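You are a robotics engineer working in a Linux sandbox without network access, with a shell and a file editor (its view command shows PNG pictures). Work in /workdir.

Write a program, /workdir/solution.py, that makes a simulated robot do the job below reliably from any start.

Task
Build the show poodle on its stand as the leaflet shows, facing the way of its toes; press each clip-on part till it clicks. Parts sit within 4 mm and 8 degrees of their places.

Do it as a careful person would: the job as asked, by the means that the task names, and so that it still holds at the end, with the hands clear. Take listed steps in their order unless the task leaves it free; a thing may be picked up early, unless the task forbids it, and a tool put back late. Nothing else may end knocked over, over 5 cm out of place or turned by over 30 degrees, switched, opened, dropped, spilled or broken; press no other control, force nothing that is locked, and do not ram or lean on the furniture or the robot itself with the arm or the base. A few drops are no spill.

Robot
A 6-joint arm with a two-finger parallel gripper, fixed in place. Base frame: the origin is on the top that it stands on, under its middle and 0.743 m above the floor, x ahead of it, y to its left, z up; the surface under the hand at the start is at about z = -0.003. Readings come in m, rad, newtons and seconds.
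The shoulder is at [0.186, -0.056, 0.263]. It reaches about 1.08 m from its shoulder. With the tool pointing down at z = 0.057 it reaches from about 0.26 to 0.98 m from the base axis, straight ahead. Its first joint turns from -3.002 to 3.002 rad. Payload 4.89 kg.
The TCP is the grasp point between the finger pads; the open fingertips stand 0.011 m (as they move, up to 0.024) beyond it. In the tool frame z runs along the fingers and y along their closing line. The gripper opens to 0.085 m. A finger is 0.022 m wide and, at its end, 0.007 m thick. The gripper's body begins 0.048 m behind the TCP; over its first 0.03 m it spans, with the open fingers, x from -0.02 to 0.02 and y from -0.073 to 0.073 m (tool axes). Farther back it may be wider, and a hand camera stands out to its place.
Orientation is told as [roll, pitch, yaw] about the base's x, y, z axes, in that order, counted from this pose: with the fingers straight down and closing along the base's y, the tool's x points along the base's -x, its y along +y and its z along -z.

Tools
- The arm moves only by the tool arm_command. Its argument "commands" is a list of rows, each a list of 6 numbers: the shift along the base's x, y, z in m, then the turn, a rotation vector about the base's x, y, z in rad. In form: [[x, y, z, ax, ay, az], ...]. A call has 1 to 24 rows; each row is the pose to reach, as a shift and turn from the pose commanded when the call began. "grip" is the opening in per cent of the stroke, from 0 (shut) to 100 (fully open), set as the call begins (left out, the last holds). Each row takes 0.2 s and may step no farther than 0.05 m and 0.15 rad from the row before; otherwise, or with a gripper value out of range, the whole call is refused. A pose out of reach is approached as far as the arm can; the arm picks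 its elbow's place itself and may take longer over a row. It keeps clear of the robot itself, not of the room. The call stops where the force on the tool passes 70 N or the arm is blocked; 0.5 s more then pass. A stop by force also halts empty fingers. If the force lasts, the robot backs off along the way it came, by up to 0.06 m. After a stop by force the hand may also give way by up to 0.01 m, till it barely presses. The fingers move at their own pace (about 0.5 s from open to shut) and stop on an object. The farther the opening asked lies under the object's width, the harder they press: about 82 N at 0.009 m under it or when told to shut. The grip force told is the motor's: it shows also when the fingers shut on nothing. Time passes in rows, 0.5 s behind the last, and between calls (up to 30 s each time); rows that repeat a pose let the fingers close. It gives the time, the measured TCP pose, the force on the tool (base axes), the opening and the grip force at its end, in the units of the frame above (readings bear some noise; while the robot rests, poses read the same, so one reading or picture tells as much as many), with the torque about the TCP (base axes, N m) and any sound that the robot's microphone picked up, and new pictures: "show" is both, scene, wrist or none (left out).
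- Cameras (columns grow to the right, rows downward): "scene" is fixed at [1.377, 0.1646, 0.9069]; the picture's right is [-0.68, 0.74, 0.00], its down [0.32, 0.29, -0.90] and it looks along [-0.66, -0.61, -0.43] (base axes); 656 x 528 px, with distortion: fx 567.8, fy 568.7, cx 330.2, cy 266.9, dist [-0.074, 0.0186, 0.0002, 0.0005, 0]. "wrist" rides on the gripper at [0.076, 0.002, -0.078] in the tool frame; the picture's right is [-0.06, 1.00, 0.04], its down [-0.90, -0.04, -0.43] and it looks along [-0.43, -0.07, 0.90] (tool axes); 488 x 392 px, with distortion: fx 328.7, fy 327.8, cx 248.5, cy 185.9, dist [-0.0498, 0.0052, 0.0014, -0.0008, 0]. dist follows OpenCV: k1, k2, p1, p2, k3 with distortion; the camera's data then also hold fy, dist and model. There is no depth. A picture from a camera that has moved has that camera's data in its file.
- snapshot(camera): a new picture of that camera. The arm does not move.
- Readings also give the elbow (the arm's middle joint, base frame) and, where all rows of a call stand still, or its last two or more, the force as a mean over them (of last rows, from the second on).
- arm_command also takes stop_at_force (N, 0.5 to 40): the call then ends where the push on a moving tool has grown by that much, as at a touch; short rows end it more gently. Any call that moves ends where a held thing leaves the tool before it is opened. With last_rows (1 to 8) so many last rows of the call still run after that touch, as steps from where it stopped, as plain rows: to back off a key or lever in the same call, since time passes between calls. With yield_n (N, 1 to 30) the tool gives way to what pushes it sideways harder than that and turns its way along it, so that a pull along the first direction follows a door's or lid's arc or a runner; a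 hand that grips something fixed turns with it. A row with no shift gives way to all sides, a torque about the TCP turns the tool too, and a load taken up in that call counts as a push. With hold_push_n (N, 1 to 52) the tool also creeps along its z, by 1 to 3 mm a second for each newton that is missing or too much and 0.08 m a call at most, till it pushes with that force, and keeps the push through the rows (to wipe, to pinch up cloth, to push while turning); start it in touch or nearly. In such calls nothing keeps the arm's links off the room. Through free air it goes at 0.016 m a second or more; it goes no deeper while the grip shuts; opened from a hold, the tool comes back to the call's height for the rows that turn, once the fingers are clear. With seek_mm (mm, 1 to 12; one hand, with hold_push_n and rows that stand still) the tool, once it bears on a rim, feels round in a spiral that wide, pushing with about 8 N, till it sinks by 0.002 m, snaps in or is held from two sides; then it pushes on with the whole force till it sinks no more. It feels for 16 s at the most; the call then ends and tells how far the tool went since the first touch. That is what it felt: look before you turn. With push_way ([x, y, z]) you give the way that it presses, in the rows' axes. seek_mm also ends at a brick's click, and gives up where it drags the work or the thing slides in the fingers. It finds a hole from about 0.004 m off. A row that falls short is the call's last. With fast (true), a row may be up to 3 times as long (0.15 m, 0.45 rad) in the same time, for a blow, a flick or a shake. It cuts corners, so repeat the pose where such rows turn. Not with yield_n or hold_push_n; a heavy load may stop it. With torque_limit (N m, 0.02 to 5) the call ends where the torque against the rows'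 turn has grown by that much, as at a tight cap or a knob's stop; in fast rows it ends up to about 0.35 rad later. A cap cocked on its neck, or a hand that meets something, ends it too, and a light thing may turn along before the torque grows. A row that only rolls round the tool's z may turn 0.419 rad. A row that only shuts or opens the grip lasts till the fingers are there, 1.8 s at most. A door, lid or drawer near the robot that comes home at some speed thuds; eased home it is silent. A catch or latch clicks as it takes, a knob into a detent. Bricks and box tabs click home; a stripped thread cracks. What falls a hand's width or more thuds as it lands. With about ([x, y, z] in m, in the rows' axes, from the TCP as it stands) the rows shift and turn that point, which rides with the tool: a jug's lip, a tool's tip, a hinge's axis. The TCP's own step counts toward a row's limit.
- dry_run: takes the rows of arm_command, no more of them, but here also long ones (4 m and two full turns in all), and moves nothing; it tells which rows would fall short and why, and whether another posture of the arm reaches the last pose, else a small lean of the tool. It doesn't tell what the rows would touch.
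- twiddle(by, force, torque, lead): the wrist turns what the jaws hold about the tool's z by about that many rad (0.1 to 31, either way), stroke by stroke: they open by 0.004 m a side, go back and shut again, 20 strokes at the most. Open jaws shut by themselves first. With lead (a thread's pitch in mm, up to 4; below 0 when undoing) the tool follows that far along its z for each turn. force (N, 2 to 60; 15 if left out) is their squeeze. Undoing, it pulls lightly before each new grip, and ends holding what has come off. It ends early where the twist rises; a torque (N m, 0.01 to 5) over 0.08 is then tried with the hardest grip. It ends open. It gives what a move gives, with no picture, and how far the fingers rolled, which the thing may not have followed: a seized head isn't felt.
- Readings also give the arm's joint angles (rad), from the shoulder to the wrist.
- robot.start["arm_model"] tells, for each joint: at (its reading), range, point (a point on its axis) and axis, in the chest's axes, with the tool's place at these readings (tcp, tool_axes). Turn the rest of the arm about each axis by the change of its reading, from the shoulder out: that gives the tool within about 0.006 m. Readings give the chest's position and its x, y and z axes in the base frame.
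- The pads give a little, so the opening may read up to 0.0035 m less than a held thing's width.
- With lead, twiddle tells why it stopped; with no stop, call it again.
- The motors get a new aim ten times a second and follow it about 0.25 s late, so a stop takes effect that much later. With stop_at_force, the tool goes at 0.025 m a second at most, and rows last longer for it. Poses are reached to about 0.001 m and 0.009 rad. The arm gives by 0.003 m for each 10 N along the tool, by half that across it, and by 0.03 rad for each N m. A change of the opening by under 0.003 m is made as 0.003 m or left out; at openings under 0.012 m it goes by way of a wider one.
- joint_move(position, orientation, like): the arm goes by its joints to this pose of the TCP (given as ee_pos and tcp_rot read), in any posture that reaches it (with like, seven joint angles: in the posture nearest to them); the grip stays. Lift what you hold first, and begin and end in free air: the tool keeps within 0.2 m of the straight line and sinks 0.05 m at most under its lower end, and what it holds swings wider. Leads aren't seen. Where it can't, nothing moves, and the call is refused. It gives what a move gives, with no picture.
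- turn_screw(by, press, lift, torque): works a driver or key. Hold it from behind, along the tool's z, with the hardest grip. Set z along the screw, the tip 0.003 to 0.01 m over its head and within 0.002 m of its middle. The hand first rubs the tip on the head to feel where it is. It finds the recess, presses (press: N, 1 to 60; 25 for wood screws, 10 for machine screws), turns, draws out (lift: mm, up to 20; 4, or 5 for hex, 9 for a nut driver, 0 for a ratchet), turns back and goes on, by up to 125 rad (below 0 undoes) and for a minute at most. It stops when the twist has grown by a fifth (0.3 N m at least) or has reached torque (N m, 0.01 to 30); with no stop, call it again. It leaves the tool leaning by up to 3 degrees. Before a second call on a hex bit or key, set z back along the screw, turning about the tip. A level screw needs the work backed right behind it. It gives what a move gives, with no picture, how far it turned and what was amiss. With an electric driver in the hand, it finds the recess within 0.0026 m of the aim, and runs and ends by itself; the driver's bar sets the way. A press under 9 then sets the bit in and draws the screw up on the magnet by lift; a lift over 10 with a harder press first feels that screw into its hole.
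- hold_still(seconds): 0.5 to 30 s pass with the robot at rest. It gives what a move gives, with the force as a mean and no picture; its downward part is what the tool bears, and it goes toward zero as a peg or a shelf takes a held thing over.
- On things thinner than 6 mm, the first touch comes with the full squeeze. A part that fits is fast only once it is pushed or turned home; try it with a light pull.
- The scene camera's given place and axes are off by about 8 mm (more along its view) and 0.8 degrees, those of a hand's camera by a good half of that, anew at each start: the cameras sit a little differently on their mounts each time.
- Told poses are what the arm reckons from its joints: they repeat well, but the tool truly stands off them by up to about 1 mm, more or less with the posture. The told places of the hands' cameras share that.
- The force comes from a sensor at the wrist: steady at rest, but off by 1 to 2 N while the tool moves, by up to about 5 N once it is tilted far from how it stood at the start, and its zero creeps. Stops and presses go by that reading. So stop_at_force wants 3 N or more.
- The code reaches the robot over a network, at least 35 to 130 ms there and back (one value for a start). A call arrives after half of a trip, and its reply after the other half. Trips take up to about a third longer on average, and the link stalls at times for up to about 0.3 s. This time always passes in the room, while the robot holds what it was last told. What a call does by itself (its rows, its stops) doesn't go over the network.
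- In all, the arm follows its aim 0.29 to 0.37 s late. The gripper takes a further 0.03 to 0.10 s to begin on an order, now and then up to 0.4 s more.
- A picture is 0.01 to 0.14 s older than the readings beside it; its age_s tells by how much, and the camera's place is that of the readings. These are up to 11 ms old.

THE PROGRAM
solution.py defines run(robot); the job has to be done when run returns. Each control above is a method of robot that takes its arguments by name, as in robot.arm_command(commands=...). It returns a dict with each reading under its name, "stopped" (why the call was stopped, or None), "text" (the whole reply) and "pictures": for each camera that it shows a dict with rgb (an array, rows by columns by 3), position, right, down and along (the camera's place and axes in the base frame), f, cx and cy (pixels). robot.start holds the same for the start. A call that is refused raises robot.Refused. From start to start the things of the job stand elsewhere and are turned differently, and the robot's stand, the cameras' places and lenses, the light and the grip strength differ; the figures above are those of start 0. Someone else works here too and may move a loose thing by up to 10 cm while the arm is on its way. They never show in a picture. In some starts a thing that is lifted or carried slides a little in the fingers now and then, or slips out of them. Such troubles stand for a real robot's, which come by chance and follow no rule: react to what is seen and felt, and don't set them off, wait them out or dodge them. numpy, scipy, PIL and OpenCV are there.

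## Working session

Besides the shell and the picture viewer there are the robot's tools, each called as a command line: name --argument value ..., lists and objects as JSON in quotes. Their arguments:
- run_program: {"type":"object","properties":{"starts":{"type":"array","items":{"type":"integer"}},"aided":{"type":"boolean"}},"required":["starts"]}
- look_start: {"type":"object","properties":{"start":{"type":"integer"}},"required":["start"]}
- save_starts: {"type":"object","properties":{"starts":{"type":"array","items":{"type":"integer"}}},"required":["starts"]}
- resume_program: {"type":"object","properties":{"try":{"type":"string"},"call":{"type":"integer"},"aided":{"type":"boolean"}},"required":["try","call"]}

Start 0 reads:
t: 0.0
ee_pos: [-0.1321, -0.7648, 0.2504]
tcp_rot: [0.0, 0.0, 0.0]
contact_force: [0.0, 0.5, 0.1]
torque: [-0.08, 0.0, 0.0]
finger_gap: 0.0853
grasp_force: 0.0
joint angles: [-1.988, 0.761, 0.0, 1.012, 1.773, 1.571, -1.988]
elbow: [-0.052, -0.2711, 0.5709]
chest position: [-0.0, 0.0, 0.263]
chest axes: [[1.0, 0.0, 0.0], [0.0, 1.0, 0.0], [0.0, 0.0, 1.0]]
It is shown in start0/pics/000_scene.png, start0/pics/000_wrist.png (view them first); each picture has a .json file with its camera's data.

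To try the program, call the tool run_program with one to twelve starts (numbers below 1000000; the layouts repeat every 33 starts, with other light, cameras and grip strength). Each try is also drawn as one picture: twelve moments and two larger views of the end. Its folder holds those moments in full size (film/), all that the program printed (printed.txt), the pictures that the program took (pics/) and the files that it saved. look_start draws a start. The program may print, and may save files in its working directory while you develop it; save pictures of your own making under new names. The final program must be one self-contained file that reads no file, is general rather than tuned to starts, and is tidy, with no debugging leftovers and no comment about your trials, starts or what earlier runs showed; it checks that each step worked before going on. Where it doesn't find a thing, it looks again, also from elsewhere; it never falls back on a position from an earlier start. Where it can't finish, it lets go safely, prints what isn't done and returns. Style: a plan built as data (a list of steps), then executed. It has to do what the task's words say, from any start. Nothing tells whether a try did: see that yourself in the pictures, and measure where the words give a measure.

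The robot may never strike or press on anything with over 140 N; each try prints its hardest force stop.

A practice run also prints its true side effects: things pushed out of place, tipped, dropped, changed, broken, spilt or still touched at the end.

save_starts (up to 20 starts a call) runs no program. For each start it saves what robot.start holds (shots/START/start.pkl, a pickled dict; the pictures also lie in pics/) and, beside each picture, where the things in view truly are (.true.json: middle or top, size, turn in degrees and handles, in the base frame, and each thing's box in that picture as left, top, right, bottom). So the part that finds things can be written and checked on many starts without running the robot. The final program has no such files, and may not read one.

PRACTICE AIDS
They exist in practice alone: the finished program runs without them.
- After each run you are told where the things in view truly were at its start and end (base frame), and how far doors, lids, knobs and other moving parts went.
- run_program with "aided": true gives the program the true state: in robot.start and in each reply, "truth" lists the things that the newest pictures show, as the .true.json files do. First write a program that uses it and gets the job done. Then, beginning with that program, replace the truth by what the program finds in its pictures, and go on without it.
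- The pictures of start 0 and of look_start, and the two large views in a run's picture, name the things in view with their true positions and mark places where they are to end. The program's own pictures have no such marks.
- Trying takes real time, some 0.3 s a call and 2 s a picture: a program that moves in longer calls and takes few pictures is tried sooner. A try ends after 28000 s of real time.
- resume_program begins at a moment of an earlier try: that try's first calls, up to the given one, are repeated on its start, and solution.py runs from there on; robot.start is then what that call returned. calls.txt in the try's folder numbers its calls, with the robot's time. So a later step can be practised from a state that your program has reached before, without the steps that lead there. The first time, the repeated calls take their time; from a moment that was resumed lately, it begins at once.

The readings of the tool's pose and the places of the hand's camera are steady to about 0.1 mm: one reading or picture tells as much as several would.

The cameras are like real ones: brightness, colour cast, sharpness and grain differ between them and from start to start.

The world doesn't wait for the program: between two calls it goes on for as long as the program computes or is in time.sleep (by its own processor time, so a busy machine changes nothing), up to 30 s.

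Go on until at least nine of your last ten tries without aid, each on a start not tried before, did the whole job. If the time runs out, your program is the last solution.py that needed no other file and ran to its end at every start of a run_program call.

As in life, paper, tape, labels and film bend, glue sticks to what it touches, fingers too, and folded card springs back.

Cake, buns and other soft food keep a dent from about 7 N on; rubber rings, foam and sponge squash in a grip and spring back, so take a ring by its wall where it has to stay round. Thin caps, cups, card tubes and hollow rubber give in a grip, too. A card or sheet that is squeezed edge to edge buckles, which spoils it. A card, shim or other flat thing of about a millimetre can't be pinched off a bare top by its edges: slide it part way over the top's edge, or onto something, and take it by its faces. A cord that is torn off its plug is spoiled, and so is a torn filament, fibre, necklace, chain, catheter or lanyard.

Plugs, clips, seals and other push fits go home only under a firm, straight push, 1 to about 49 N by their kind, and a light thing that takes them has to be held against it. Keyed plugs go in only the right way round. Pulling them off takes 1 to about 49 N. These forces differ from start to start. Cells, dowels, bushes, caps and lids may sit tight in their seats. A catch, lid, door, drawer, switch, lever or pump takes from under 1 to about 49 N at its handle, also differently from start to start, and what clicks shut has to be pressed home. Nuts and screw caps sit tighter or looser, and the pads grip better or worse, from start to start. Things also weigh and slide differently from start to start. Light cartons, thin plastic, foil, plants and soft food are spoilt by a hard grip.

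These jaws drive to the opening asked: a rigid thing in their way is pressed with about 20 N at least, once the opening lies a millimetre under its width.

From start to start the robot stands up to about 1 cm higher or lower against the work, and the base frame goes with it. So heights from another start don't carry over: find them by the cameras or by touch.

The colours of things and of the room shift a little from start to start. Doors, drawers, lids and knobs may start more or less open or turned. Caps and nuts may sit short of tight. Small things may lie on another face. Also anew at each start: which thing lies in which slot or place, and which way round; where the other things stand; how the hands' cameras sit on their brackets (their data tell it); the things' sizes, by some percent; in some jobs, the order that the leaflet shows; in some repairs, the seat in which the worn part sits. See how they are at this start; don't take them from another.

```bash
cd /workdir; ls -laR . | head -50; cat start0/pics/*.json; nproc; python3 -c "import cv2,scipy,numpy,sys;print(cv2.__version__,scipy.__version__,numpy.__version__,sys.version)"; pip list 2>/dev/null
```

```text
.:
total 16
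drwxr-xr-x  4 agent agent 4096 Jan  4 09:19 .
drwxr-xr-x 22 root  root  4096 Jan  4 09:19 ..
drwxr-xr-x  2 agent agent 4096 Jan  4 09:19 pics
drwxr-xr-x  3 agent agent 4096 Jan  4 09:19 start0

./pics:
total 8
drwxr-xr-x 2 agent agent 4096 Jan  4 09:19 .
drwxr-xr-x 4 agent agent 4096 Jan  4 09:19 ..

./start0:
total 12
drwxr-xr-x 3 agent agent 4096 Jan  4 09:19 .
drwxr-xr-x 4 agent agent 4096 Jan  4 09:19 ..
drwxr-xr-x 2 agent agent 4096 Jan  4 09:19 pics

./start0/pics:
total 840
drwxr-xr-x 2 agent agent   4096 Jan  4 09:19 .
drwxr-xr-x 3 agent agent   4096 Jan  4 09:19 ..
-rw-r--r-- 1 agent agent    271 Jan  1  1970 000_scene.json
-rw-r--r-- 1 agent agent 573026 Jan  1  1970 000_scene.png
-rw-r--r-- 1 agent agent    281 Jan  1  1970 000_wrist.json
-rw-r--r-- 1 agent agent 267741 Jan  1  1970 000_wrist.png
{"position": [1.377, 0.1646, 0.9069], "right": [-0.678, 0.7351, 0.0], "down": [0.3154, 0.2909, -0.9033], "along": [-0.664, -0.6124, -0.429], "f": 567.8, "cx": 330.2, "cy": 266.9, "fy": 568.7, "dist": [-0.074, 0.0186, 0.0002, 0.0005, 0], "model": "radial", "age_s": 0.079}{"position": [-0.2091, -0.7621, 0.3278], "right": [0.0611, 0.9971, -0.0447], "down": [0.9001, -0.0357, 0.4342], "along": [0.4313, -0.0667, -0.8997], "f": 328.7, "cx": 248.5, "cy": 185.9, "fy": 327.8, "dist": [-0.0498, 0.0052, 0.0014, -0.0008, 0], "model": "radial", "age_s": 0.014}2
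4.12.0 1.16.1 2.3.5 3.13.15 (main, Aug  5 2026, 12:25:43) [GCC 15.3.0]
```

View /workdir/start0/pics/000_scene.png

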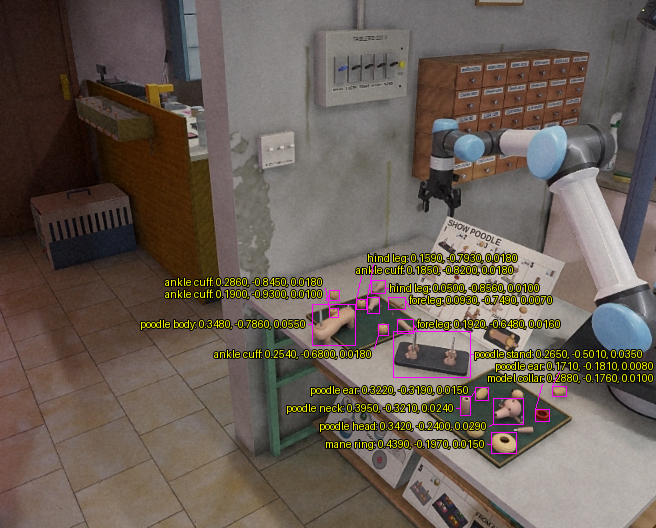

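View /workdir/start0/pics/000_wrist.png

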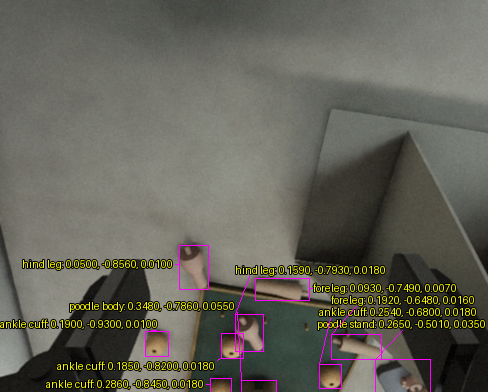

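save_starts --starts '[0,1,2,3,4,5,6,7,8,9,10,11]'

```text
shots/0: start.pkl, pics/000_scene.true.json, pics/000_wrist.true.json
shots/1: start.pkl, pics/000_scene.true.json, pics/000_wrist.true.json
shots/2: start.pkl, pics/000_scene.true.json, pics/000_wrist.true.json
shots/3: start.pkl, pics/000_scene.true.json, pics/000_wrist.true.json
shots/4: start.pkl, pics/000_scene.true.json, pics/000_wrist.true.json
shots/5: start.pkl, pics/000_scene.true.json, pics/000_wrist.true.json
shots/6: start.pkl, pics/000_scene.true.json, pics/000_wrist.true.json
shots/7: start.pkl, pics/000_scene.true.json, pics/000_wrist.true.json
shots/8: start.pkl, pics/000_scene.true.json, pics/000_wrist.true.json
shots/9: start.pkl, pics/000_scene.true.json, pics/000_wrist.true.json
shots/10: start.pkl, pics/000_scene.true.json, pics/000_wrist.true.json
shots/11: start.pkl, pics/000_scene.true.json, pics/000_wrist.true.json
```

```bash
cd /workdir; ls -R shots | head -40; cat shots/0/pics/*.true.json; python3 -c "
import pickle
d=pickle.load(open('shots/0/start.pkl','rb'))
for k,v in d.items():
    if k!='pictures': print(k,v)
    else:
        for c,p in v.items(): print(c,{a:(b if a!='rgb' else b.shape) for a,b in p.items()})
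"
```

```text
shots:
0
1
10
11
2
3
4
5
6
7
8
9

shots/0:
pics
start.pkl

shots/0/pics:
000_scene.json
000_scene.png
000_scene.true.json
000_wrist.json
000_wrist.png
000_wrist.true.json

shots/1:
pics
start.pkl

shots/1/pics:
000_scene.json
000_scene.png
000_scene.true.json
000_wrist.json
000_wrist.png
000_wrist.true.json

shots/10:
pics
{"time_s": 0.0, "things": [{"name": "poodle stand", "centre": [0.265, -0.501, 0.035], "size": [0.196, 0.103, 0.075], "yaw": -64.0, "tilt": 0, "foot_top_z": [-0.003, 0.072], "box": [393, 331, 470, 377]}, {"name": "ankle cuff", "centre": [0.19, -0.93, 0.01], "size": [0.03, 0.03, 0.026], "yaw": -118.0, "tilt": 0, "foot_top_z": [-0.003, 0.024], "box": [329, 290, 339, 300]}, {"name": "ankle cuff", "centre": [0.286, -0.845, 0.018], "size": [0.03, 0.03, 0.026], "yaw": -71.0, "tilt": 0, "foot_top_z": [0.005, 0.031], "box": [329, 308, 338, 317]}, {"name": "ankle cuff", "centre": [0.185, -0.82, 0.018], "size": [0.03, 0.03, 0.026], "yaw": -35.0, "tilt": 0, "foot_top_z": [0.005, 0.031], "box": [356, 299, 366, 309]}, {"name": "ankle cuff", "centre": [0.254, -0.68, 0.018], "size": [0.03, 0.03, 0.026], "yaw": -95.0, "tilt": 0, "foot_top_z": [0.005, 0.031], "box": [378, 324, 388, 335]}, {"name": "poodle body", "centre": [0.348, -0.786, 0.055], "size": [0.158, 0.054, 0.107], "yaw": 0.0, "tilt": 4, "foot_top_z": [-0.004, 0.114], "box": [312, 304, 355, 345]}, {"name": "poodle neck", "centre": [0.395, -0.321, 0.024], "size": [0.021, 0.021, 0.039], "yaw": -88.0, "tilt": 0, "foot_top_z": [0.005, 0.044], "box": [460, 396, 470, 415]}, {"name": "mane ring", "centre": [0.439, -0.197, 0.015], "size": [0.053, 0.053, 0.021], "yaw": -165.0, "tilt": 0, "foot_top_z": [0.005, 0.025], "box": [491, 432, 516, 453]}, {"name": "model collar", "centre": [0.288, -0.176, 0.01],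 "size": [0.031, 0.031, 0.01], "yaw": -2.0, "tilt": 0, "foot_top_z": [0.005, 0.015], "box": [535, 409, 549, 421]}, {"name": "foreleg", "centre": [0.192, -0.648, 0.016], "size": [0.021, 0.021, 0.069], "yaw": -112.0, "tilt": 92, "foot_top_z": [0.004, 0.028], "box": [397, 319, 413, 333]}, {"name": "foreleg", "centre": [0.093, -0.749, 0.007], "size": [0.021, 0.021, 0.069], "yaw": -102.0, "tilt": 88, "foot_top_z": [-0.005, 0.019], "box": [388, 297, 405, 309]}, {"name": "hind leg", "centre": [0.159, -0.793, 0.018], "size": [0.031, 0.031, 0.069], "yaw": -61.0, "tilt": 82, "foot_top_z": [-0.009, 0.044], "box": [367, 297, 379, 313]}, {"name": "hind leg", "centre": [0.05, -0.856, 0.01], "size": [0.031, 0.031, 0.069], "yaw": -46.0, "tilt": 82, "foot_top_z": [-0.013, 0.033], "box": [371, 280, 385, 293]}, {"name": "poodle head", "centre": [0.342, -0.24, 0.029], "size": [0.073, 0.076, 0.048], "yaw": -20.0, "tilt": 0, "foot_top_z": [0.005, 0.052], "box": [493, 398, 523, 424]}, {"name": "poodle ear", "centre": [0.171, -0.181, 0.008], "size": [0.022, 0.022, 0.035], "yaw": -29.0, "tilt": 85, "foot_top_z": [-0.004, 0.021], "box": [552, 386, 566, 396]}, {"name": "poodle ear", "centre": [0.322, -0.319, 0.015], "size": [0.022, 0.022, 0.035], "yaw": 55.0, "tilt": 99, "foot_top_z": [-0.001, 0.031], "box": [475, 387, 488, 400]}]}{"time_s": 0.0, "things": [{"name": "poodle stand", "centre": [0.265, -0.501, 0.035], "size": [0.196, 0.103, 0.075], "yaw": -64.0, "tilt": 0, "foot_top_z": [-0.003, 0.072], "box": [375, 359, 430, 397]}, {"name": "ankle cuff", "centre": [0.19, -0.93, 0.01], "size": [0.03, 0.03, 0.026], "yaw": -118.0, "tilt": 0, "foot_top_z": [-0.003, 0.024], "box": [145, 331, 168, 356]}, {"name": "ankle cuff", "centre": [0.286, -0.845, 0.018], "size": [0.03, 0.03, 0.026], "yaw": -71.0, "tilt":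 0, "foot_top_z": [0.005, 0.031], "box": [210, 378, 231, 398]}, {"name": "ankle cuff", "centre": [0.185, -0.82, 0.018], "size": [0.03, 0.03, 0.026], "yaw": -35.0, "tilt": 0, "foot_top_z": [0.005, 0.031], "box": [221, 333, 243, 358]}, {"name": "ankle cuff", "centre": [0.254, -0.68, 0.018], "size": [0.03, 0.03, 0.026], "yaw": -95.0, "tilt": 0, "foot_top_z": [0.005, 0.031], "box": [319, 364, 341, 388]}, {"name": "poodle body", "centre": [0.348, -0.786, 0.055], "size": [0.158, 0.054, 0.107], "yaw": 0.0, "tilt": 4, "foot_top_z": [-0.004, 0.114], "box": [241, 380, 276, 398]}, {"name": "poodle neck", "centre": [0.395, -0.321, 0.024], "size": [0.021, 0.021, 0.039], "yaw": -88.0, "tilt": 0, "foot_top_z": [0.005, 0.044]}, {"name": "mane ring", "centre": [0.439, -0.197, 0.015], "size": [0.053, 0.053, 0.021], "yaw": -165.0, "tilt": 0, "foot_top_z": [0.005, 0.025]}, {"name": "model collar", "centre": [0.288, -0.176, 0.01], "size": [0.031, 0.031, 0.01], "yaw": -2.0, "tilt": 0, "foot_top_z": [0.005, 0.015]}, {"name": "foreleg", "centre": [0.192, -0.648, 0.016], "size": [0.021, 0.021, 0.069], "yaw": -112.0, "tilt": 92, "foot_top_z": [0.004, 0.028], "box": [331, 334, 381, 359]}, {"name": "foreleg", "centre": [0.093, -0.749, 0.007], "size": [0.021, 0.021, 0.069], "yaw": -102.0, "tilt": 88, "foot_top_z": [-0.005, 0.019], "box": [255, 278, 309, 300]}, {"name": "hind leg", "centre": [0.159, -0.793, 0.018], "size": [0.031, 0.031, 0.069], "yaw": -61.0, "tilt": 82, "foot_top_z": [-0.009, 0.044], "box": [235, 314, 263, 351]}, {"name": "hind leg", "centre": [0.05, -0.856, 0.01], "size": [0.031, 0.031, 0.069], "yaw": -46.0, "tilt": 82, "foot_top_z": [-0.013, 0.033], "box": [179, 245, 208, 289]}, {"name": "poodle head", "centre": [0.342, -0.24, 0.029], "size": [0.073, 0.076, 0.048], "yaw": -20.0, "tilt":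 0, "foot_top_z": [0.005, 0.052]}, {"name": "poodle ear", "centre": [0.171, -0.181, 0.008], "size": [0.022, 0.022, 0.035], "yaw": -29.0, "tilt": 85, "foot_top_z": [-0.004, 0.021]}, {"name": "poodle ear", "centre": [0.322, -0.319, 0.015], "size": [0.022, 0.022, 0.035], "yaw": 55.0, "tilt": 99, "foot_top_z": [-0.001, 0.031]}]}stopped None
text t: 0.0
ee_pos: [-0.1321, -0.7648, 0.2504]
tcp_rot: [0.0, 0.0, 0.0]
contact_force: [0.0, 0.5, 0.1]
torque: [-0.08, 0.0, 0.0]
finger_gap: 0.0853
grasp_force: 0.0
joint angles: [-1.988, 0.761, 0.0, 1.012, 1.773, 1.571, -1.988]
elbow: [-0.052, -0.2711, 0.5709]
chest position: [-0.0, 0.0, 0.263]
chest axes: [[1.0, 0.0, 0.0], [0.0, 1.0, 0.0], [0.0, 0.0, 1.0]]
t 0.0
ee_pos [-0.1321, -0.7648, 0.2504]
tcp_rot [0.0, 0.0, 0.0]
contact_force [0.0, 0.5, 0.1]
torque [-0.08, 0.0, 0.0]
finger_gap 0.0853
grasp_force 0.0
joint angles [-1.988, 0.761, 0.0, 1.012, 1.773, 1.571, -1.988]
elbow [-0.052, -0.2711, 0.5709]
chest position [-0.0, 0.0, 0.263]
chest axes [[1.0, 0.0, 0.0], [0.0, 1.0, 0.0], [0.0, 0.0, 1.0]]
scene {'position': array([1.377 , 0.1646, 0.9069]), 'right': array([-0.678 ,  0.7351,  0.    ]), 'down': array([ 0.3154,  0.2909, -0.9033]), 'along': array([-0.664 , -0.6124, -0.429 ]), 'f': 567.8, 'cx': 330.2, 'cy': 266.9, 'fy': 568.7, 'dist': array([-0.074 ,  0.0186,  0.0002,  0.0005,  0.    ]), 'model': 'radial', 'age_s': 0.079, 'rgb': (528, 656, 3)}
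wrist {'position': array([-0.2091, -0.7621,  0.3278]), 'right': array([ 0.0611,  0.9971, -0.0447]), 'down': array([ 0.9001, -0.0357,  0.4342]), 'along': array([ 0.4313, -0.0667, -0.8997]), 'f': 328.7, 'cx': 248.5, 'cy': 185.9, 'fy': 327.8, 'dist': array([-0.0498,  0.0052,  0.0014, -0.0008,  0.    ]), 'model': 'radial', 'age_s': 0.014, 'rgb': (392, 488, 3)}
arm_model {'at': [-1.98776, 0.76044, 0.0, 1.01229, 1.77308, 1.57027, -1.98776], 'range': [[-2.96706, 2.96706], [-1.65806, 1.95477], [0.0, 0.0], [0.03491, 2.86234], [-1.15192, 4.76475], [-2.96706, 2.96706], [-3.05433, 3.05433]], 'point': [[0.06, 0.0, 0.0], [0.1862, -0.0559, 0.0], [0.1862, -0.0559, 0.0], [-0.0522, -0.2706, 0.308], [-0.2078, -0.6218, 0.2294], [-0.0916, -0.6732, 0.2294], [-0.1321, -0.7647, 0.1294]], 'axis': [[0.0, 0.0, 1.0], [0.9143, -0.405, 0.0], [0.0, 0.0, 0.0], [0.9143, -0.405, 0.0], [-0.9143, 0.405, 0.0], [0.405, 0.9143, -0.0005], [0.0002, -0.0006, -1.0]], 'slides': [False, False, False, False, False, False, False], 'tcp': [-0.1321, -0.7648, -0.0126], 'tool_axes': [[-1.0, 0.0001, -0.0002], [0.0001, 1.0, -0.0006], [0.0002, -0.0006, -1.0]]}
```

```bash
cd /workdir; mkdir -p dev; cat > dev/mont.py <<'E'
import sys,cv2,numpy as np
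def mont(ims,cols):
    h=max(i.shape[0] for i in ims);w=max(i.shape[1] for i in ims)
    rows=(len(ims)+cols-1)//cols
    M=np.zeros((rows*h,cols*w,3),np.uint8)
    for k,i in enumerate(ims):
        M[k//cols*h:k//cols*h+i.shape[0],k%cols*w:k%cols*w+i.shape[1]]=i
    return M
if __name__=='__main__':
    out=sys.argv[1];cols=int(sys.argv[2]);s=float(sys.argv[3])
    ims=[]
    for f in sys.argv[4:]:
        i=cv2.resize(cv2.imread(f),None,fx=s,fy=s,interpolation=cv2.INTER_CUBIC if s>1 else cv2.INTER_AREA)
        cv2.putText(i,f[-28:],(3,12),0,0.4,(0,255,255),1)
        ims.append(i)
    cv2.imwrite(out,mont(ims,cols))
E
python3 dev/mont.py /tmp/a.png 3 1 shots/{0,1,2,3,4,5}/pics/000_scene.png;python3 dev/mont.py /tmp/b.png 3 1 shots/{6,7,8,9,10,11}/pics/000_scene.png; python3 dev/mont.py /tmp/c.png 4 1 shots/{0,1,2,3,4,5,6,7,8,9,10,11}/pics/000_wrist.png
```

```text
(no output)
```

View /tmp/a.png

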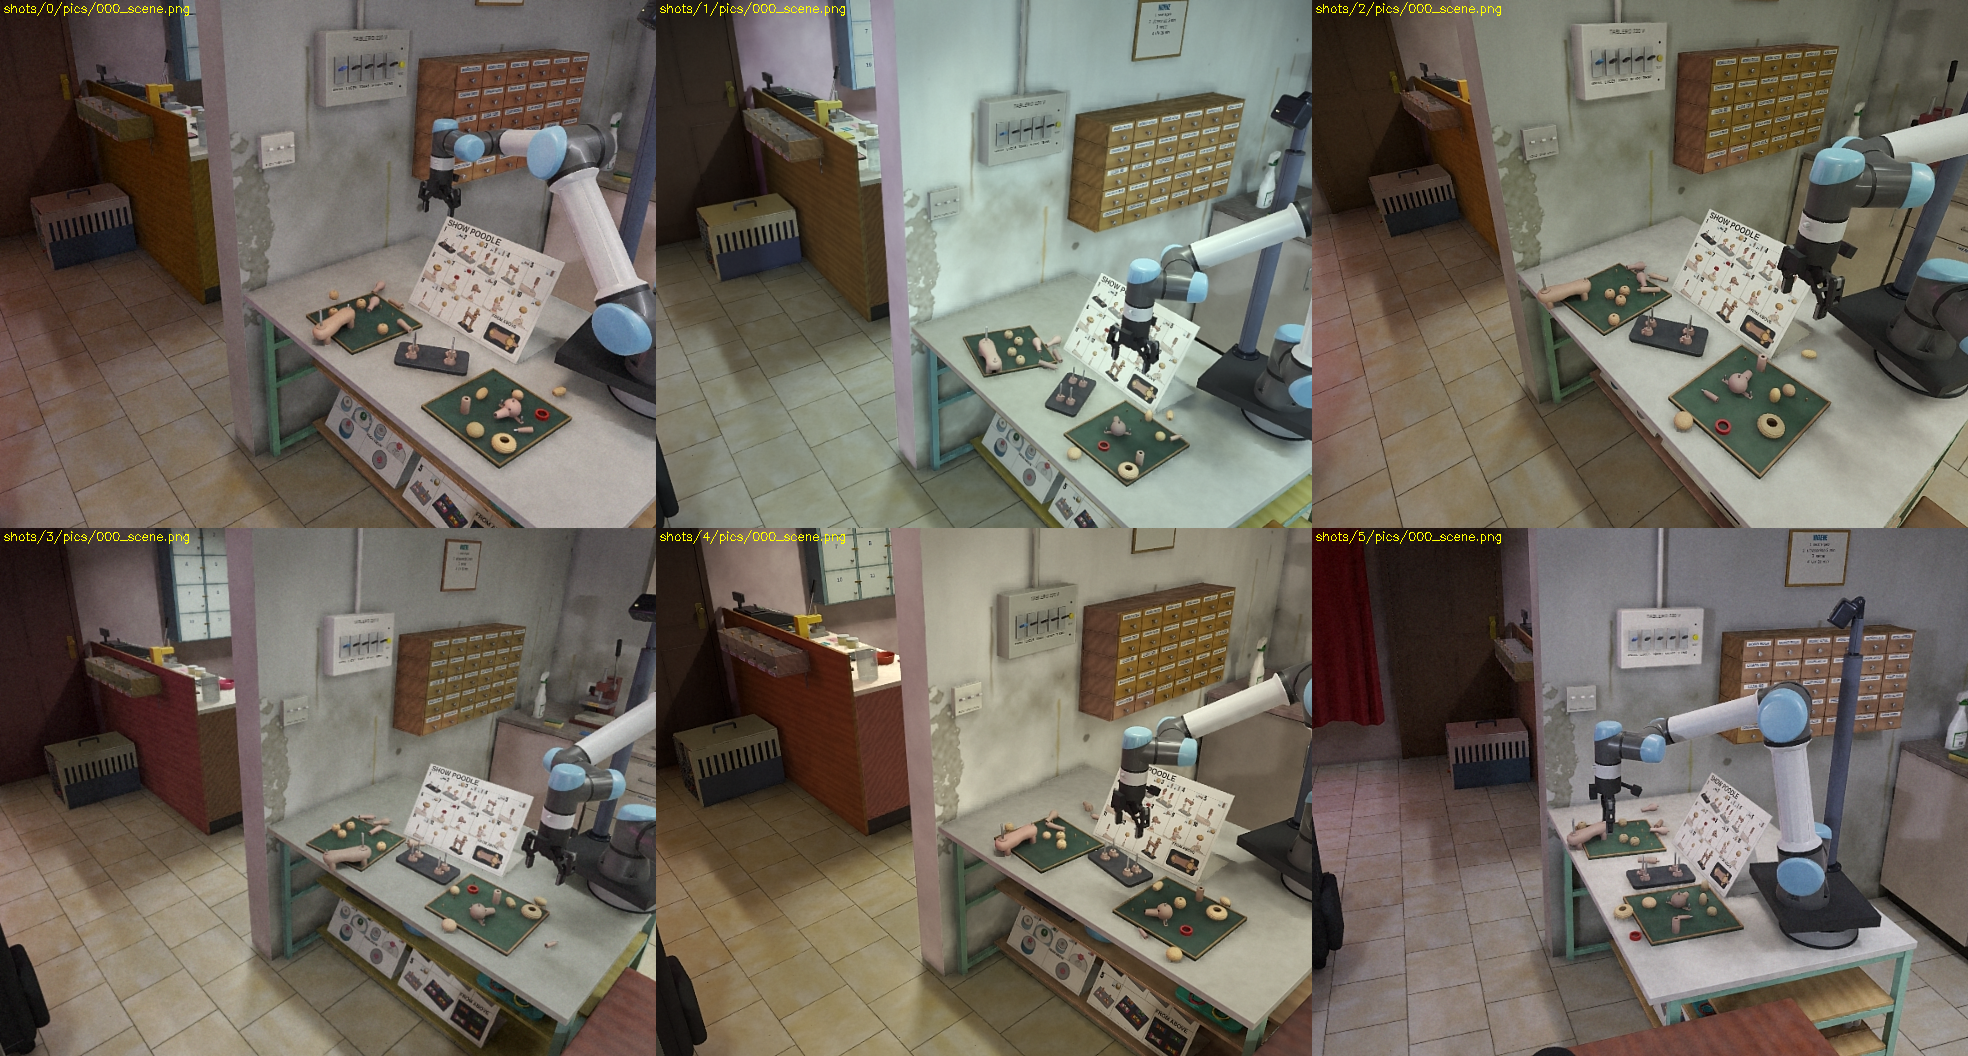

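View /tmp/c.png

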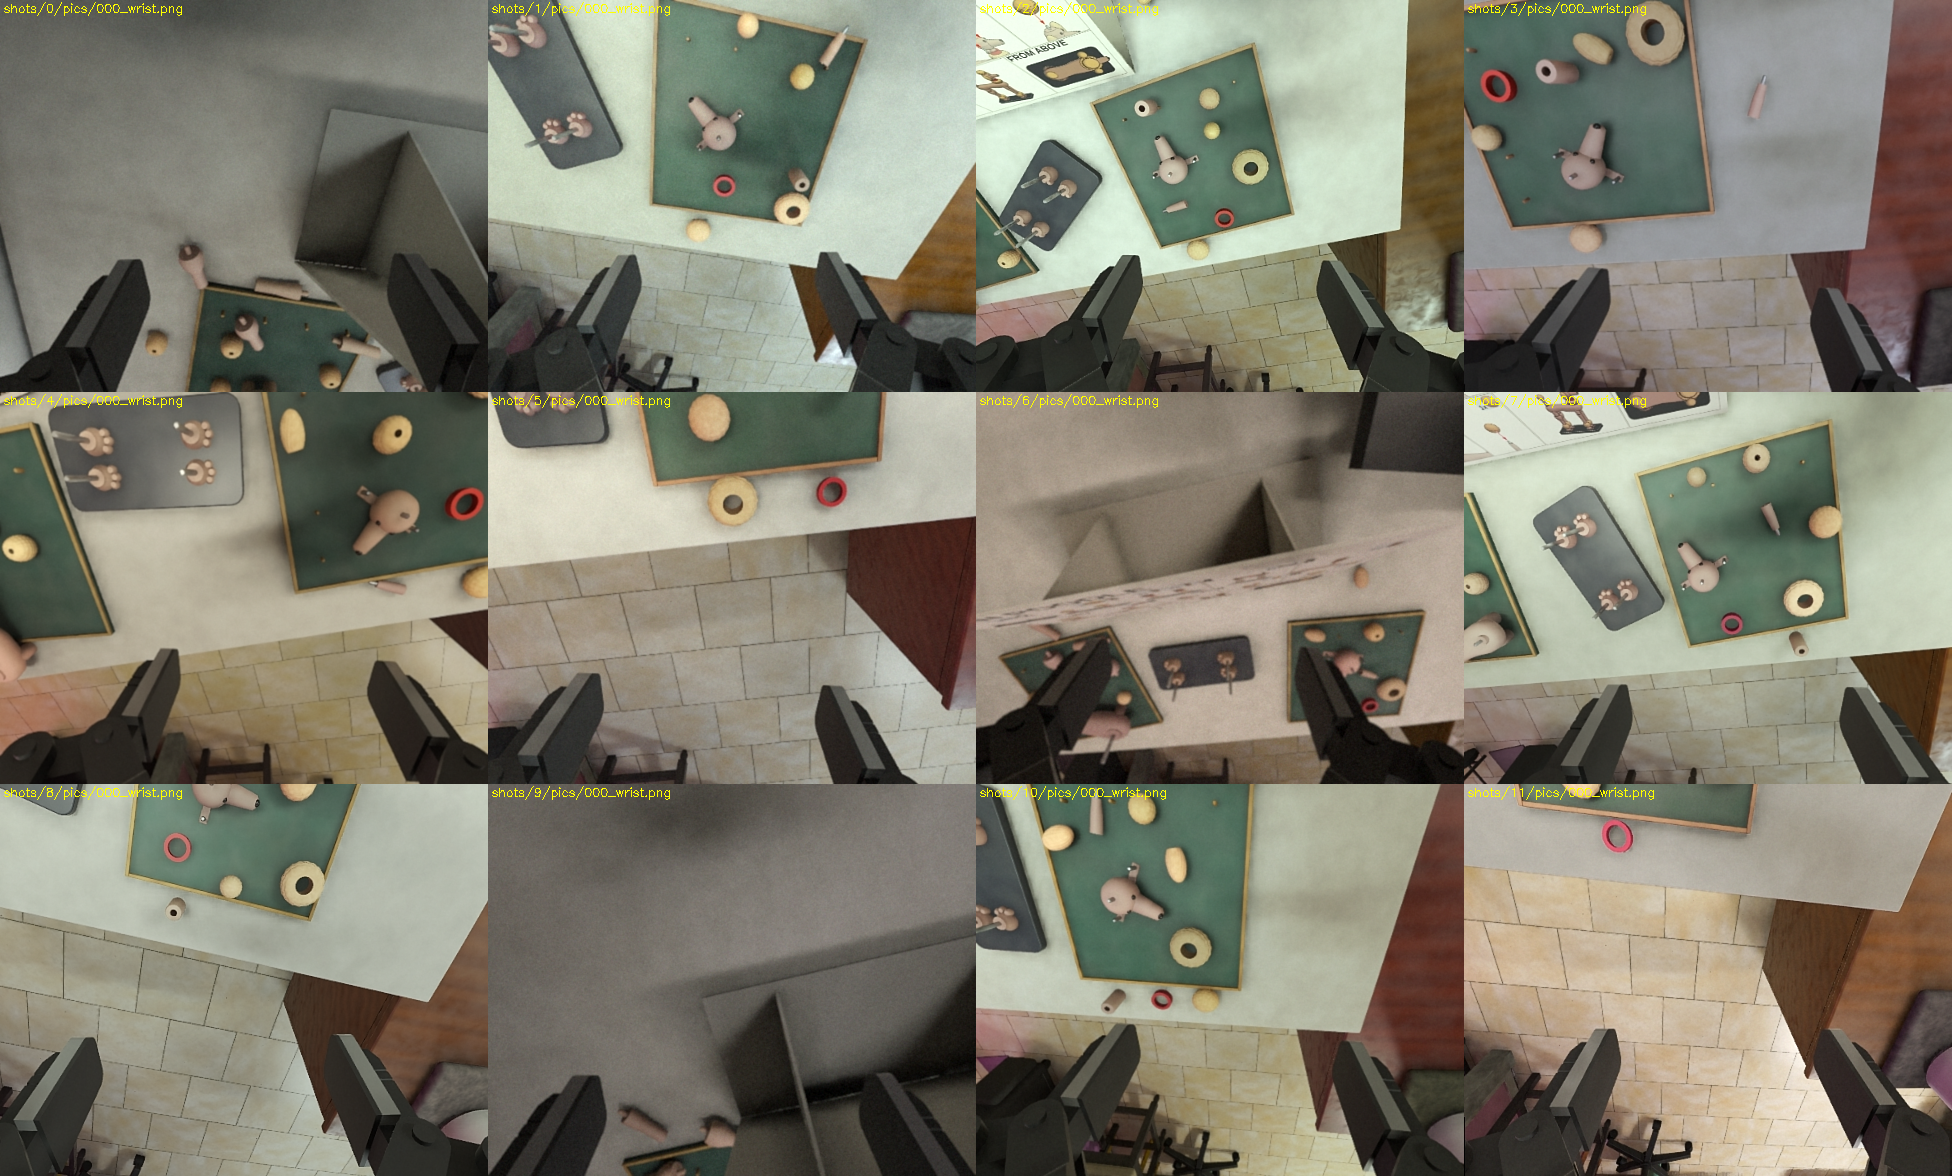

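save_starts --starts '[12,13,14,15,16,17,18,19,20,21]'

```text
shots/12: start.pkl, pics/000_scene.true.json, pics/000_wrist.true.json
start 13: the simulator could not run this start; take another
shots/14: start.pkl, pics/000_scene.true.json, pics/000_wrist.true.json
shots/15: start.pkl, pics/000_scene.true.json, pics/000_wrist.true.json
shots/16: start.pkl, pics/000_scene.true.json, pics/000_wrist.true.json
shots/17: start.pkl, pics/000_scene.true.json, pics/000_wrist.true.json
shots/18: start.pkl, pics/000_scene.true.json, pics/000_wrist.true.json
shots/19: start.pkl, pics/000_scene.true.json, pics/000_wrist.true.json
shots/20: start.pkl, pics/000_scene.true.json, pics/000_wrist.true.json
shots/21: start.pkl, pics/000_scene.true.json, pics/000_wrist.true.json
```

save_starts --starts '[22,23,24,25,26,27,28,29,30,31,32]'

```text
shots/22: start.pkl, pics/000_scene.true.json, pics/000_wrist.true.json
shots/23: start.pkl, pics/000_scene.true.json, pics/000_wrist.true.json
shots/24: start.pkl, pics/000_scene.true.json, pics/000_wrist.true.json
shots/25: start.pkl, pics/000_scene.true.json, pics/000_wrist.true.json
shots/26: start.pkl, pics/000_scene.true.json, pics/000_wrist.true.json
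shots/27: start.pkl, pics/000_scene.true.json, pics/000_wrist.true.json
shots/28: start.pkl, pics/000_scene.true.json, pics/000_wrist.true.json
shots/29: start.pkl, pics/000_scene.true.json, pics/000_wrist.true.json
shots/30: start.pkl, pics/000_scene.true.json, pics/000_wrist.true.json
shots/31: start.pkl, pics/000_scene.true.json, pics/000_wrist.true.json
shots/32: start.pkl, pics/000_scene.true.json, pics/000_wrist.true.json
```

```bash
cd /workdir; cat > dev/tr.py <<'E'
import json,glob,collections,pickle,os
D=collections.defaultdict(list)
for s in range(33):
    f=f'shots/{s}/pics/000_scene.true.json'
    if not os.path.exists(f): continue
    for t in json.load(open(f))['things']:
        D[t['name']].append((s,t))
    d=pickle.load(open(f'shots/{s}/start.pkl','rb'))
    print(s,d['ee_pos'],d['tcp_rot'],d['joint angles'],d['pictures']['wrist']['rgb'].shape,d['pictures']['wrist']['f'])
for n,l in D.items():
    print(n,len(l))
    print('  tilts',[t['tilt'] for s,t in l])
    print('  sizes',collections.Counter(tuple(t['size']) for s,t in l))
for s,t in D['poodle stand']: print(s,t['centre'],t['yaw'],t['foot_top_z'])
E
python3 dev/tr.py
```

```text
0 [-0.1321, -0.7648, 0.2504] [0.0, 0.0, 0.0] [-1.988, 0.761, 0.0, 1.012, 1.773, 1.571, -1.988] (392, 488, 3) 328.7
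1 [0.438, -0.2996, 0.2635] [0.0, 0.0, -0.002] [-0.951, 0.038, 0.0, 2.016, 2.054, 1.571, -0.949] (392, 488, 3) 248.9
2 [0.4764, -0.0223, 0.3322] [0.0, 0.0, 0.002] [-0.38, -0.195, 0.0, 2.039, 1.845, 1.571, -0.382] (392, 488, 3) 247.5
3 [0.5043, -0.0061, 0.2557] [0.0, 0.0, 0.0] [-0.319, -0.045, 0.0, 2.122, 2.077, 1.571, -0.319] (392, 488, 3) 277.2
4 [0.5928, -0.2296, 0.246] [0.0, 0.0, 0.0] [-0.639, 0.281, 0.0, 1.777, 2.058, 1.571, -0.639] (392, 488, 3) 260.2
5 [0.6102, -0.138, 0.2994] [0.0, 0.0, 0.0] [-0.485, 0.199, 0.0, 1.731, 1.932, 1.571, -0.485] (392, 488, 3) 301.1
6 [0.2349, -0.3722, 0.3294] [-0.001, 0.0, 0.0] [-1.464, -0.209, 0.0, 2.058, 1.848, 1.571, -1.463] (392, 488, 3) 260.9
7 [0.4671, -0.2434, 0.3437] [0.0, 0.0, 0.0] [-0.826, -0.056, 0.0, 1.888, 1.834, 1.573, -0.826] (392, 488, 3) 283.7
8 [0.5568, -0.3207, 0.314] [0.0, 0.0, 0.0] [-0.801, 0.244, 0.0, 1.637, 1.88, 1.571, -0.801] (392, 488, 3) 306.9
9 [0.2138, -0.5442, 0.258] [0.0, 0.0, 0.0] [-1.534, 0.236, 0.0, 1.801, 2.037, 1.571, -1.534] (392, 488, 3) 325.6
10 [0.4683, -0.0607, 0.2758] [0.0, 0.002, -0.002] [-0.478, -0.154, 0.0, 2.157, 2.004, 1.573, -0.476] (392, 488, 3) 251.7
11 [0.6251, -0.1602, 0.2759] [0.0, 0.0, 0.0] [-0.506, 0.267, 0.0, 1.712, 1.979, 1.571, -0.506] (392, 488, 3) 258.1
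12 [-0.1408, -0.7626, 0.3134] [0.0, 0.0, 0.0] [-2.0, 0.737, 0.0, 0.89, 1.627, 1.571, -2.0] (392, 488, 3) 276.2
14 [-0.042, -0.5586, 0.3118] [0.002, 0.002, 0.0] [-1.99, 0.192, 0.0, 1.707, 1.899, 1.573, -1.988] (392, 488, 3) 318.8
15 [0.5159, -0.1359, 0.3455] [0.0, 0.0, 0.0] [-0.576, -0.054, 0.0, 1.881, 1.829, 1.571, -0.576] (392, 488, 3) 271.8
16 [0.4121, 0.4146, 0.2371] [0.0, 0.0, 0.0] [0.618, 0.213, 0.0, 1.892, 2.105, 1.571, 0.618] (392, 488, 3) 267.4
17 [0.2401, -0.3576, 0.3022] [0.0, 0.0, 0.0] [-1.445, -0.216, 0.0, 2.135, 1.918, 1.571, -1.445] (392, 488, 3) 283.1
18 [0.6391, 0.0441, 0.3182] [0.0, 0.0, 0.002] [-0.157, 0.216, 0.0, 1.66, 1.876, 1.571, -0.157] (392, 488, 3) 300.4
19 [-0.0749, -0.772, 0.3001] [0.002, 0.0, 0.0] [-1.916, 0.726, 0.0, 0.942, 1.667, 1.571, -1.916] (392, 488, 3) 266.1
20 [-0.2181, -0.7449, 0.2204] [-0.001, 0.002, 0.0] [-2.096, 0.796, 0.0, 1.028, 1.826, 1.571, -2.096] (392, 488, 3) 296.8
21 [0.3645, -0.32, 0.3252] [0.0, 0.0, 0.002] [-1.119, -0.126, 0.0, 2.0, 1.874, 1.571, -1.121] (392, 488, 3) 305.7
22 [0.3503, -0.3656, 0.2459] [0.0, 0.0, 0.0] [-1.19, 0.024, 0.0, 2.082, 2.107, 1.571, -1.19] (392, 488, 3) 265.3
23 [0.4946, -0.2762, 0.296] [0.0, 0.0, 0.0] [-0.829, 0.082, 0.0, 1.878, 1.96, 1.571, -0.829] (392, 488, 3) 269.1
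24 [0.5108, -0.0506, 0.3151] [0.0, 0.0, -0.002] [-0.412, -0.087, 0.0, 1.993, 1.906, 1.571, -0.41] (392, 488, 3) 292.1
25 [0.4517, -0.1843, 0.2504] [0.0, 0.0, 0.0] [-0.754, -0.066, 0.0, 2.157, 2.091, 1.571, -0.754] (392, 488, 3) 274.9
26 [0.2796, -0.5508, 0.2402] [0.0, 0.0, 0.0] [-1.421, 0.316, 0.0, 1.745, 2.061, 1.571, -1.419] (392, 488, 3) 275.6
27 [0.5173, 0.3012, 0.2714] [0.0, 0.0, 0.002] [0.335, 0.182, 0.0, 1.831, 2.012, 1.571, 0.335] (392, 488, 3) 256.1
28 [0.4534, -0.1609, 0.3355] [-0.002, -0.002, 0.0] [-0.709, -0.178, 0.0, 2.018, 1.841, 1.571, -0.709] (392, 488, 3) 318.7
29 [0.3414, 0.2931, 0.2889] [0.0, 0.0, 0.0] [0.469, -0.187, 0.0, 2.15, 1.963, 1.571, 0.469] (392, 488, 3) 289.0
30 [0.4663, 0.0047, 0.3183] [0.0, 0.0, 0.0] [-0.325, -0.213, 0.0, 2.089, 1.876, 1.571, -0.325] (392, 488, 3) 277.1
31 [0.4726, 0.1761, 0.2882] [0.0, 0.002, 0.0] [0.099, -0.072, 0.0, 2.054, 1.979, 1.571, 0.099] (392, 488, 3) 272.0
32 [0.4043, -0.5001, 0.2503] [0.0, -0.002, 0.0] [-1.19, 0.335, 0.0, 1.691, 2.026, 1.569, -1.19] (392, 488, 3) 285.6
poodle stand 32
  tilts [0, 0, 0, 0, 0, 0, 0, 0, 0, 0, 0, 0, 0, 0, 0, 0, 0, 0, 0, 0, 0, 0, 0, 0, 0, 0, 0, 0, 0, 0, 0, 0]
  sizes Counter({(0.196, 0.103, 0.075): 3, (0.216, 0.113, 0.083): 3, (0.197, 0.103, 0.075): 3, (0.212, 0.111, 0.081): 2, (0.217, 0.114, 0.083): 2, (0.202, 0.106, 0.077): 2, (0.222, 0.116, 0.085): 2, (0.211, 0.11, 0.081): 2, (0.198, 0.104, 0.076): 1, (0.221, 0.116, 0.084): 1, (0.195, 0.102, 0.075): 1, (0.218, 0.114, 0.083): 1, (0.209, 0.109, 0.08): 1, (0.2, 0.105, 0.077): 1, (0.21, 0.11, 0.08): 1, (0.194, 0.102, 0.074): 1, (0.21, 0.11, 0.081): 1, (0.196, 0.102, 0.075): 1, (0.221, 0.116, 0.085): 1, (0.219, 0.115, 0.084): 1, (0.214, 0.112, 0.082): 1})
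ankle cuff 126
  tilts [0, 0, 0, 0, 0, 0, 0, 0, 0, 0, 0, 1, 0, 0, 0, 0, 19, 0, 0, 0, 0, 0, 0, 0, 0, 0, 0, 0, 0, 0, 0, 0, 0, 0, 0, 0, 0, 0, 0, 0, 0, 0, 0, 0, 0, 0, 0, 0, 0, 0, 0, 0, 0, 0, 0, 0, 0, 0, 0, 0, 0, 0, 0, 0, 0, 0, 0, 0, 0, 0, 0, 0, 0, 0, 0, 0, 0, 0, 0, 0, 0, 0, 0, 13, 0, 0, 0, 0, 0, 0, 0, 0, 0, 0, 0, 0, 0, 0, 0, 0, 0, 0, 0, 0, 0, 0, 0, 0, 0, 0, 0, 0, 0, 0, 0, 0, 0, 0, 0, 0, 0, 0, 0, 0, 0, 0]
  sizes Counter({(0.034, 0.034, 0.029): 26, (0.03, 0.03, 0.026): 24, (0.033, 0.033, 0.028): 24, (0.031, 0.031, 0.026): 16, (0.031, 0.031, 0.027): 12, (0.033, 0.033, 0.029): 12, (0.034, 0.034, 0.03): 8, (0.032, 0.032, 0.028): 4})
poodle body 32
  tilts [4, 0, 4, 4, 4, 4, 0, 0, 4, 4, 0, 4, 4, 2, 4, 4, 4, 4, 4, 0, 4, 4, 0, 0, 4, 0, 4, 4, 4, 0, 4, 4]
  sizes Counter({(0.169, 0.058, 0.115): 3, (0.158, 0.054, 0.107): 2, (0.178, 0.061, 0.121): 2, (0.174, 0.06, 0.118): 2, (0.174, 0.06, 0.119): 2, (0.163, 0.056, 0.111): 2, (0.157, 0.054, 0.107): 2, (0.179, 0.061, 0.122): 2, (0.159, 0.054, 0.108): 2, (0.158, 0.054, 0.108): 2, (0.16, 0.055, 0.109): 1, (0.17, 0.058, 0.116): 1, (0.171, 0.059, 0.116): 1, (0.175, 0.06, 0.119): 1, (0.168, 0.058, 0.114): 1, (0.161, 0.055, 0.11): 1, (0.156, 0.054, 0.106): 1, (0.173, 0.06, 0.118): 1, (0.176, 0.061, 0.12): 1, (0.172, 0.059, 0.117): 1, (0.17, 0.058, 0.115): 1})
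poodle neck 32
  tilts [0, 0, 0, 0, 0, 0, 0, 0, 0, 0, 0, 0, 0, 0, 0, 0, 0, 0, 0, 0, 0, 0, 0, 0, 0, 0, 0, 0, 0, 0, 0, 0]
  sizes Counter({(0.022, 0.022, 0.042): 7, (0.021, 0.021, 0.039): 6, (0.023, 0.023, 0.044): 6, (0.023, 0.023, 0.043): 5, (0.021, 0.021, 0.04): 4, (0.02, 0.02, 0.039): 3, (0.022, 0.022, 0.043): 1})
mane ring 32
  tilts [0, 1, 0, 0, 0, 11, 0, 0, 0, 1, 0, 0, 0, 0, 0, 0, 0, 0, 0, 0, 0, 0, 10, 0, 0, 0, 0, 0, 0, 0, 0, 0]
  sizes Counter({(0.053, 0.053, 0.021): 7, (0.058, 0.058, 0.023): 5, (0.057, 0.057, 0.022): 5, (0.059, 0.059, 0.023): 4, (0.054, 0.054, 0.021): 3, (0.053, 0.053, 0.02): 2, (0.056, 0.056, 0.022): 2, (0.06, 0.06, 0.023): 2, (0.052, 0.052, 0.02): 1, (0.058, 0.058, 0.022): 1})
model collar 32
  tilts [0, 0, 0, 0, 0, 0, 0, 0, 0, 0, 0, 0, 0, 0, 0, 0, 0, 0, 0, 0, 0, 0, 0, 0, 0, 0, 0, 0, 0, 0, 0, 0]
  sizes Counter({(0.031, 0.031, 0.01): 11, (0.034, 0.034, 0.011): 8, (0.033, 0.033, 0.011): 7, (0.035, 0.035, 0.012): 4, (0.032, 0.032, 0.011): 2})
foreleg 64
  tilts [92, 88, 87, 101, 88, 88, 100, 87, 88, 88, 87, 88, 88, 87, 88, 88, 88, 87, 88, 92, 87, 92, 87, 88, 92, 88, 0, 87, 0, 88, 87, 88, 0, 88, 88, 88, 87, 90, 88, 88, 88, 88, 87, 87, 88, 88, 87, 88, 92, 91, 87, 103, 87, 87, 88, 89, 92, 87, 88, 88, 88, 88, 88, 88]
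  sizes Counter({(0.021, 0.021, 0.069): 12, (0.023, 0.023, 0.076): 10, (0.022, 0.022, 0.074): 10, (0.023, 0.023, 0.078): 8, (0.021, 0.021, 0.07): 4, (0.022, 0.022, 0.075): 4, (0.021, 0.021, 0.071): 4, (0.02, 0.02, 0.069): 4, (0.023, 0.023, 0.077): 4, (0.02, 0.02, 0.068): 2, (0.022, 0.022, 0.076): 2})
hind leg 64
  tilts [82, 82, 82, 81, 96, 82, 82, 82, 81, 81, 97, 81, 82, 93, 81, 81, 81, 97, 82, 96, 81, 82, 82, 82, 82, 99, 82, 82, 82, 83, 81, 85, 0, 81, 102, 81, 81, 82, 82, 82, 0, 92, 0, 82, 81, 81, 82, 82, 82, 82, 82, 86, 82, 81, 81, 82, 81, 82, 0, 82, 97, 82, 81, 82]
  sizes Counter({(0.031, 0.031, 0.069): 16, (0.034, 0.034, 0.076): 12, (0.033, 0.033, 0.074): 10, (0.035, 0.035, 0.078): 8, (0.031, 0.031, 0.07): 4, (0.033, 0.033, 0.075): 4, (0.032, 0.032, 0.071): 4, (0.034, 0.034, 0.077): 4, (0.031, 0.031, 0.068): 2})
poodle head 32
  tilts [0, 0, 0, 0, 0, 0, 0, 0, 0, 0, 0, 0, 0, 0, 0, 0, 0, 0, 0, 0, 0, 0, 0, 0, 0, 0, 0, 0, 0, 0, 0, 0]
  sizes Counter({(0.073, 0.077, 0.048): 5, (0.078, 0.082, 0.051): 4, (0.08, 0.084, 0.052): 3, (0.082, 0.086, 0.054): 2, (0.08, 0.085, 0.053): 2, (0.075, 0.079, 0.049): 2, (0.072, 0.076, 0.047): 2, (0.082, 0.087, 0.054): 2, (0.073, 0.076, 0.048): 1, (0.074, 0.077, 0.048): 1, (0.078, 0.083, 0.051): 1, (0.079, 0.083, 0.051): 1, (0.081, 0.085, 0.053): 1, (0.077, 0.082, 0.051): 1, (0.074, 0.078, 0.049): 1, (0.072, 0.076, 0.048): 1, (0.081, 0.086, 0.053): 1, (0.079, 0.084, 0.052): 1})
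poodle ear 64
  tilts [85, 99, 85, 0, 85, 0, 85, 85, 85, 85, 0, 0, 85, 85, 85, 0, 85, 100, 0, 85, 85, 85, 85, 0, 85, 85, 85, 0, 85, 85, 85, 85, 85, 0, 85, 85, 116, 85, 85, 85, 85, 85, 85, 75, 85, 100, 85, 0, 85, 0, 85, 85, 85, 0, 85, 85, 85, 0, 85, 85, 85, 0, 100, 85]
  sizes Counter({(0.024, 0.024, 0.039): 14, (0.022, 0.022, 0.036): 12, (0.022, 0.022, 0.035): 10, (0.025, 0.025, 0.04): 10, (0.024, 0.024, 0.038): 10, (0.023, 0.023, 0.037): 4, (0.023, 0.023, 0.038): 4})
topknot 2
  tilts [0, 15]
  sizes Counter({(0.043, 0.043, 0.029): 2})
0 [0.265, -0.501, 0.035] -64.0 [-0.003, 0.072]
1 [0.376, -0.517, 0.032] -166.0 [-0.006, 0.07]
2 [0.591, -0.36, 0.034] -40.0 [-0.009, 0.076]
3 [0.473, -0.457, 0.037] 102.0 [-0.005, 0.078]
4 [0.498, -0.367, 0.036] 94.0 [-0.005, 0.076]
5 [0.413, -0.343, 0.034] 8.0 [-0.007, 0.076]
6 [0.521, -0.393, 0.031] -78.0 [-0.008, 0.069]
7 [0.5, -0.442, 0.036] -154.0 [-0.006, 0.077]
8 [0.362, -0.494, 0.028] 155.0 [-0.009, 0.066]
9 [0.557, -0.297, 0.037] 106.0 [-0.004, 0.077]
10 [0.442, -0.434, 0.033] 179.0 [-0.008, 0.075]
11 [0.341, -0.499, 0.035] 85.0 [-0.005, 0.075]
12 [0.315, -0.573, 0.031] 107.0 [-0.007, 0.069]
14 [0.462, -0.512, 0.035] -2.0 [-0.007, 0.078]
15 [0.412, -0.495, 0.036] 108.0 [-0.001, 0.074]
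16 [0.637, -0.018, 0.033] -144.0 [-0.007, 0.074]
17 [0.347, -0.54, 0.034] 23.0 [-0.005, 0.073]
18 [0.545, -0.323, 0.032] -68.0 [-0.008, 0.072]
19 [0.345, -0.526, 0.031] 66.0 [-0.007, 0.069]
20 [0.253, -0.53, 0.039] 80.0 [-0.002, 0.08]
21 [0.335, -0.521, 0.029] 92.0 [-0.008, 0.066]
22 [0.439, -0.431, 0.028] 110.0 [-0.01, 0.065]
23 [0.409, -0.459, 0.04] 88.0 [0.0, 0.08]
24 [0.621, -0.134, 0.028] 4.0 [-0.009, 0.066]
25 [0.506, -0.432, 0.038] 101.0 [-0.004, 0.08]
26 [0.566, -0.378, 0.032] -13.0 [-0.01, 0.073]
27 [0.637, 0.013, 0.033] -63.0 [-0.009, 0.075]
28 [0.474, -0.352, 0.04] 105.0 [-0.001, 0.081]
29 [0.414, 0.52, 0.033] 109.0 [-0.008, 0.073]
30 [0.633, -0.057, 0.032] -123.0 [-0.005, 0.07]
31 [0.535, -0.272, 0.032] -99.0 [-0.005, 0.07]
32 [0.44, -0.539, 0.041] 93.0 [-0.002, 0.083]
```

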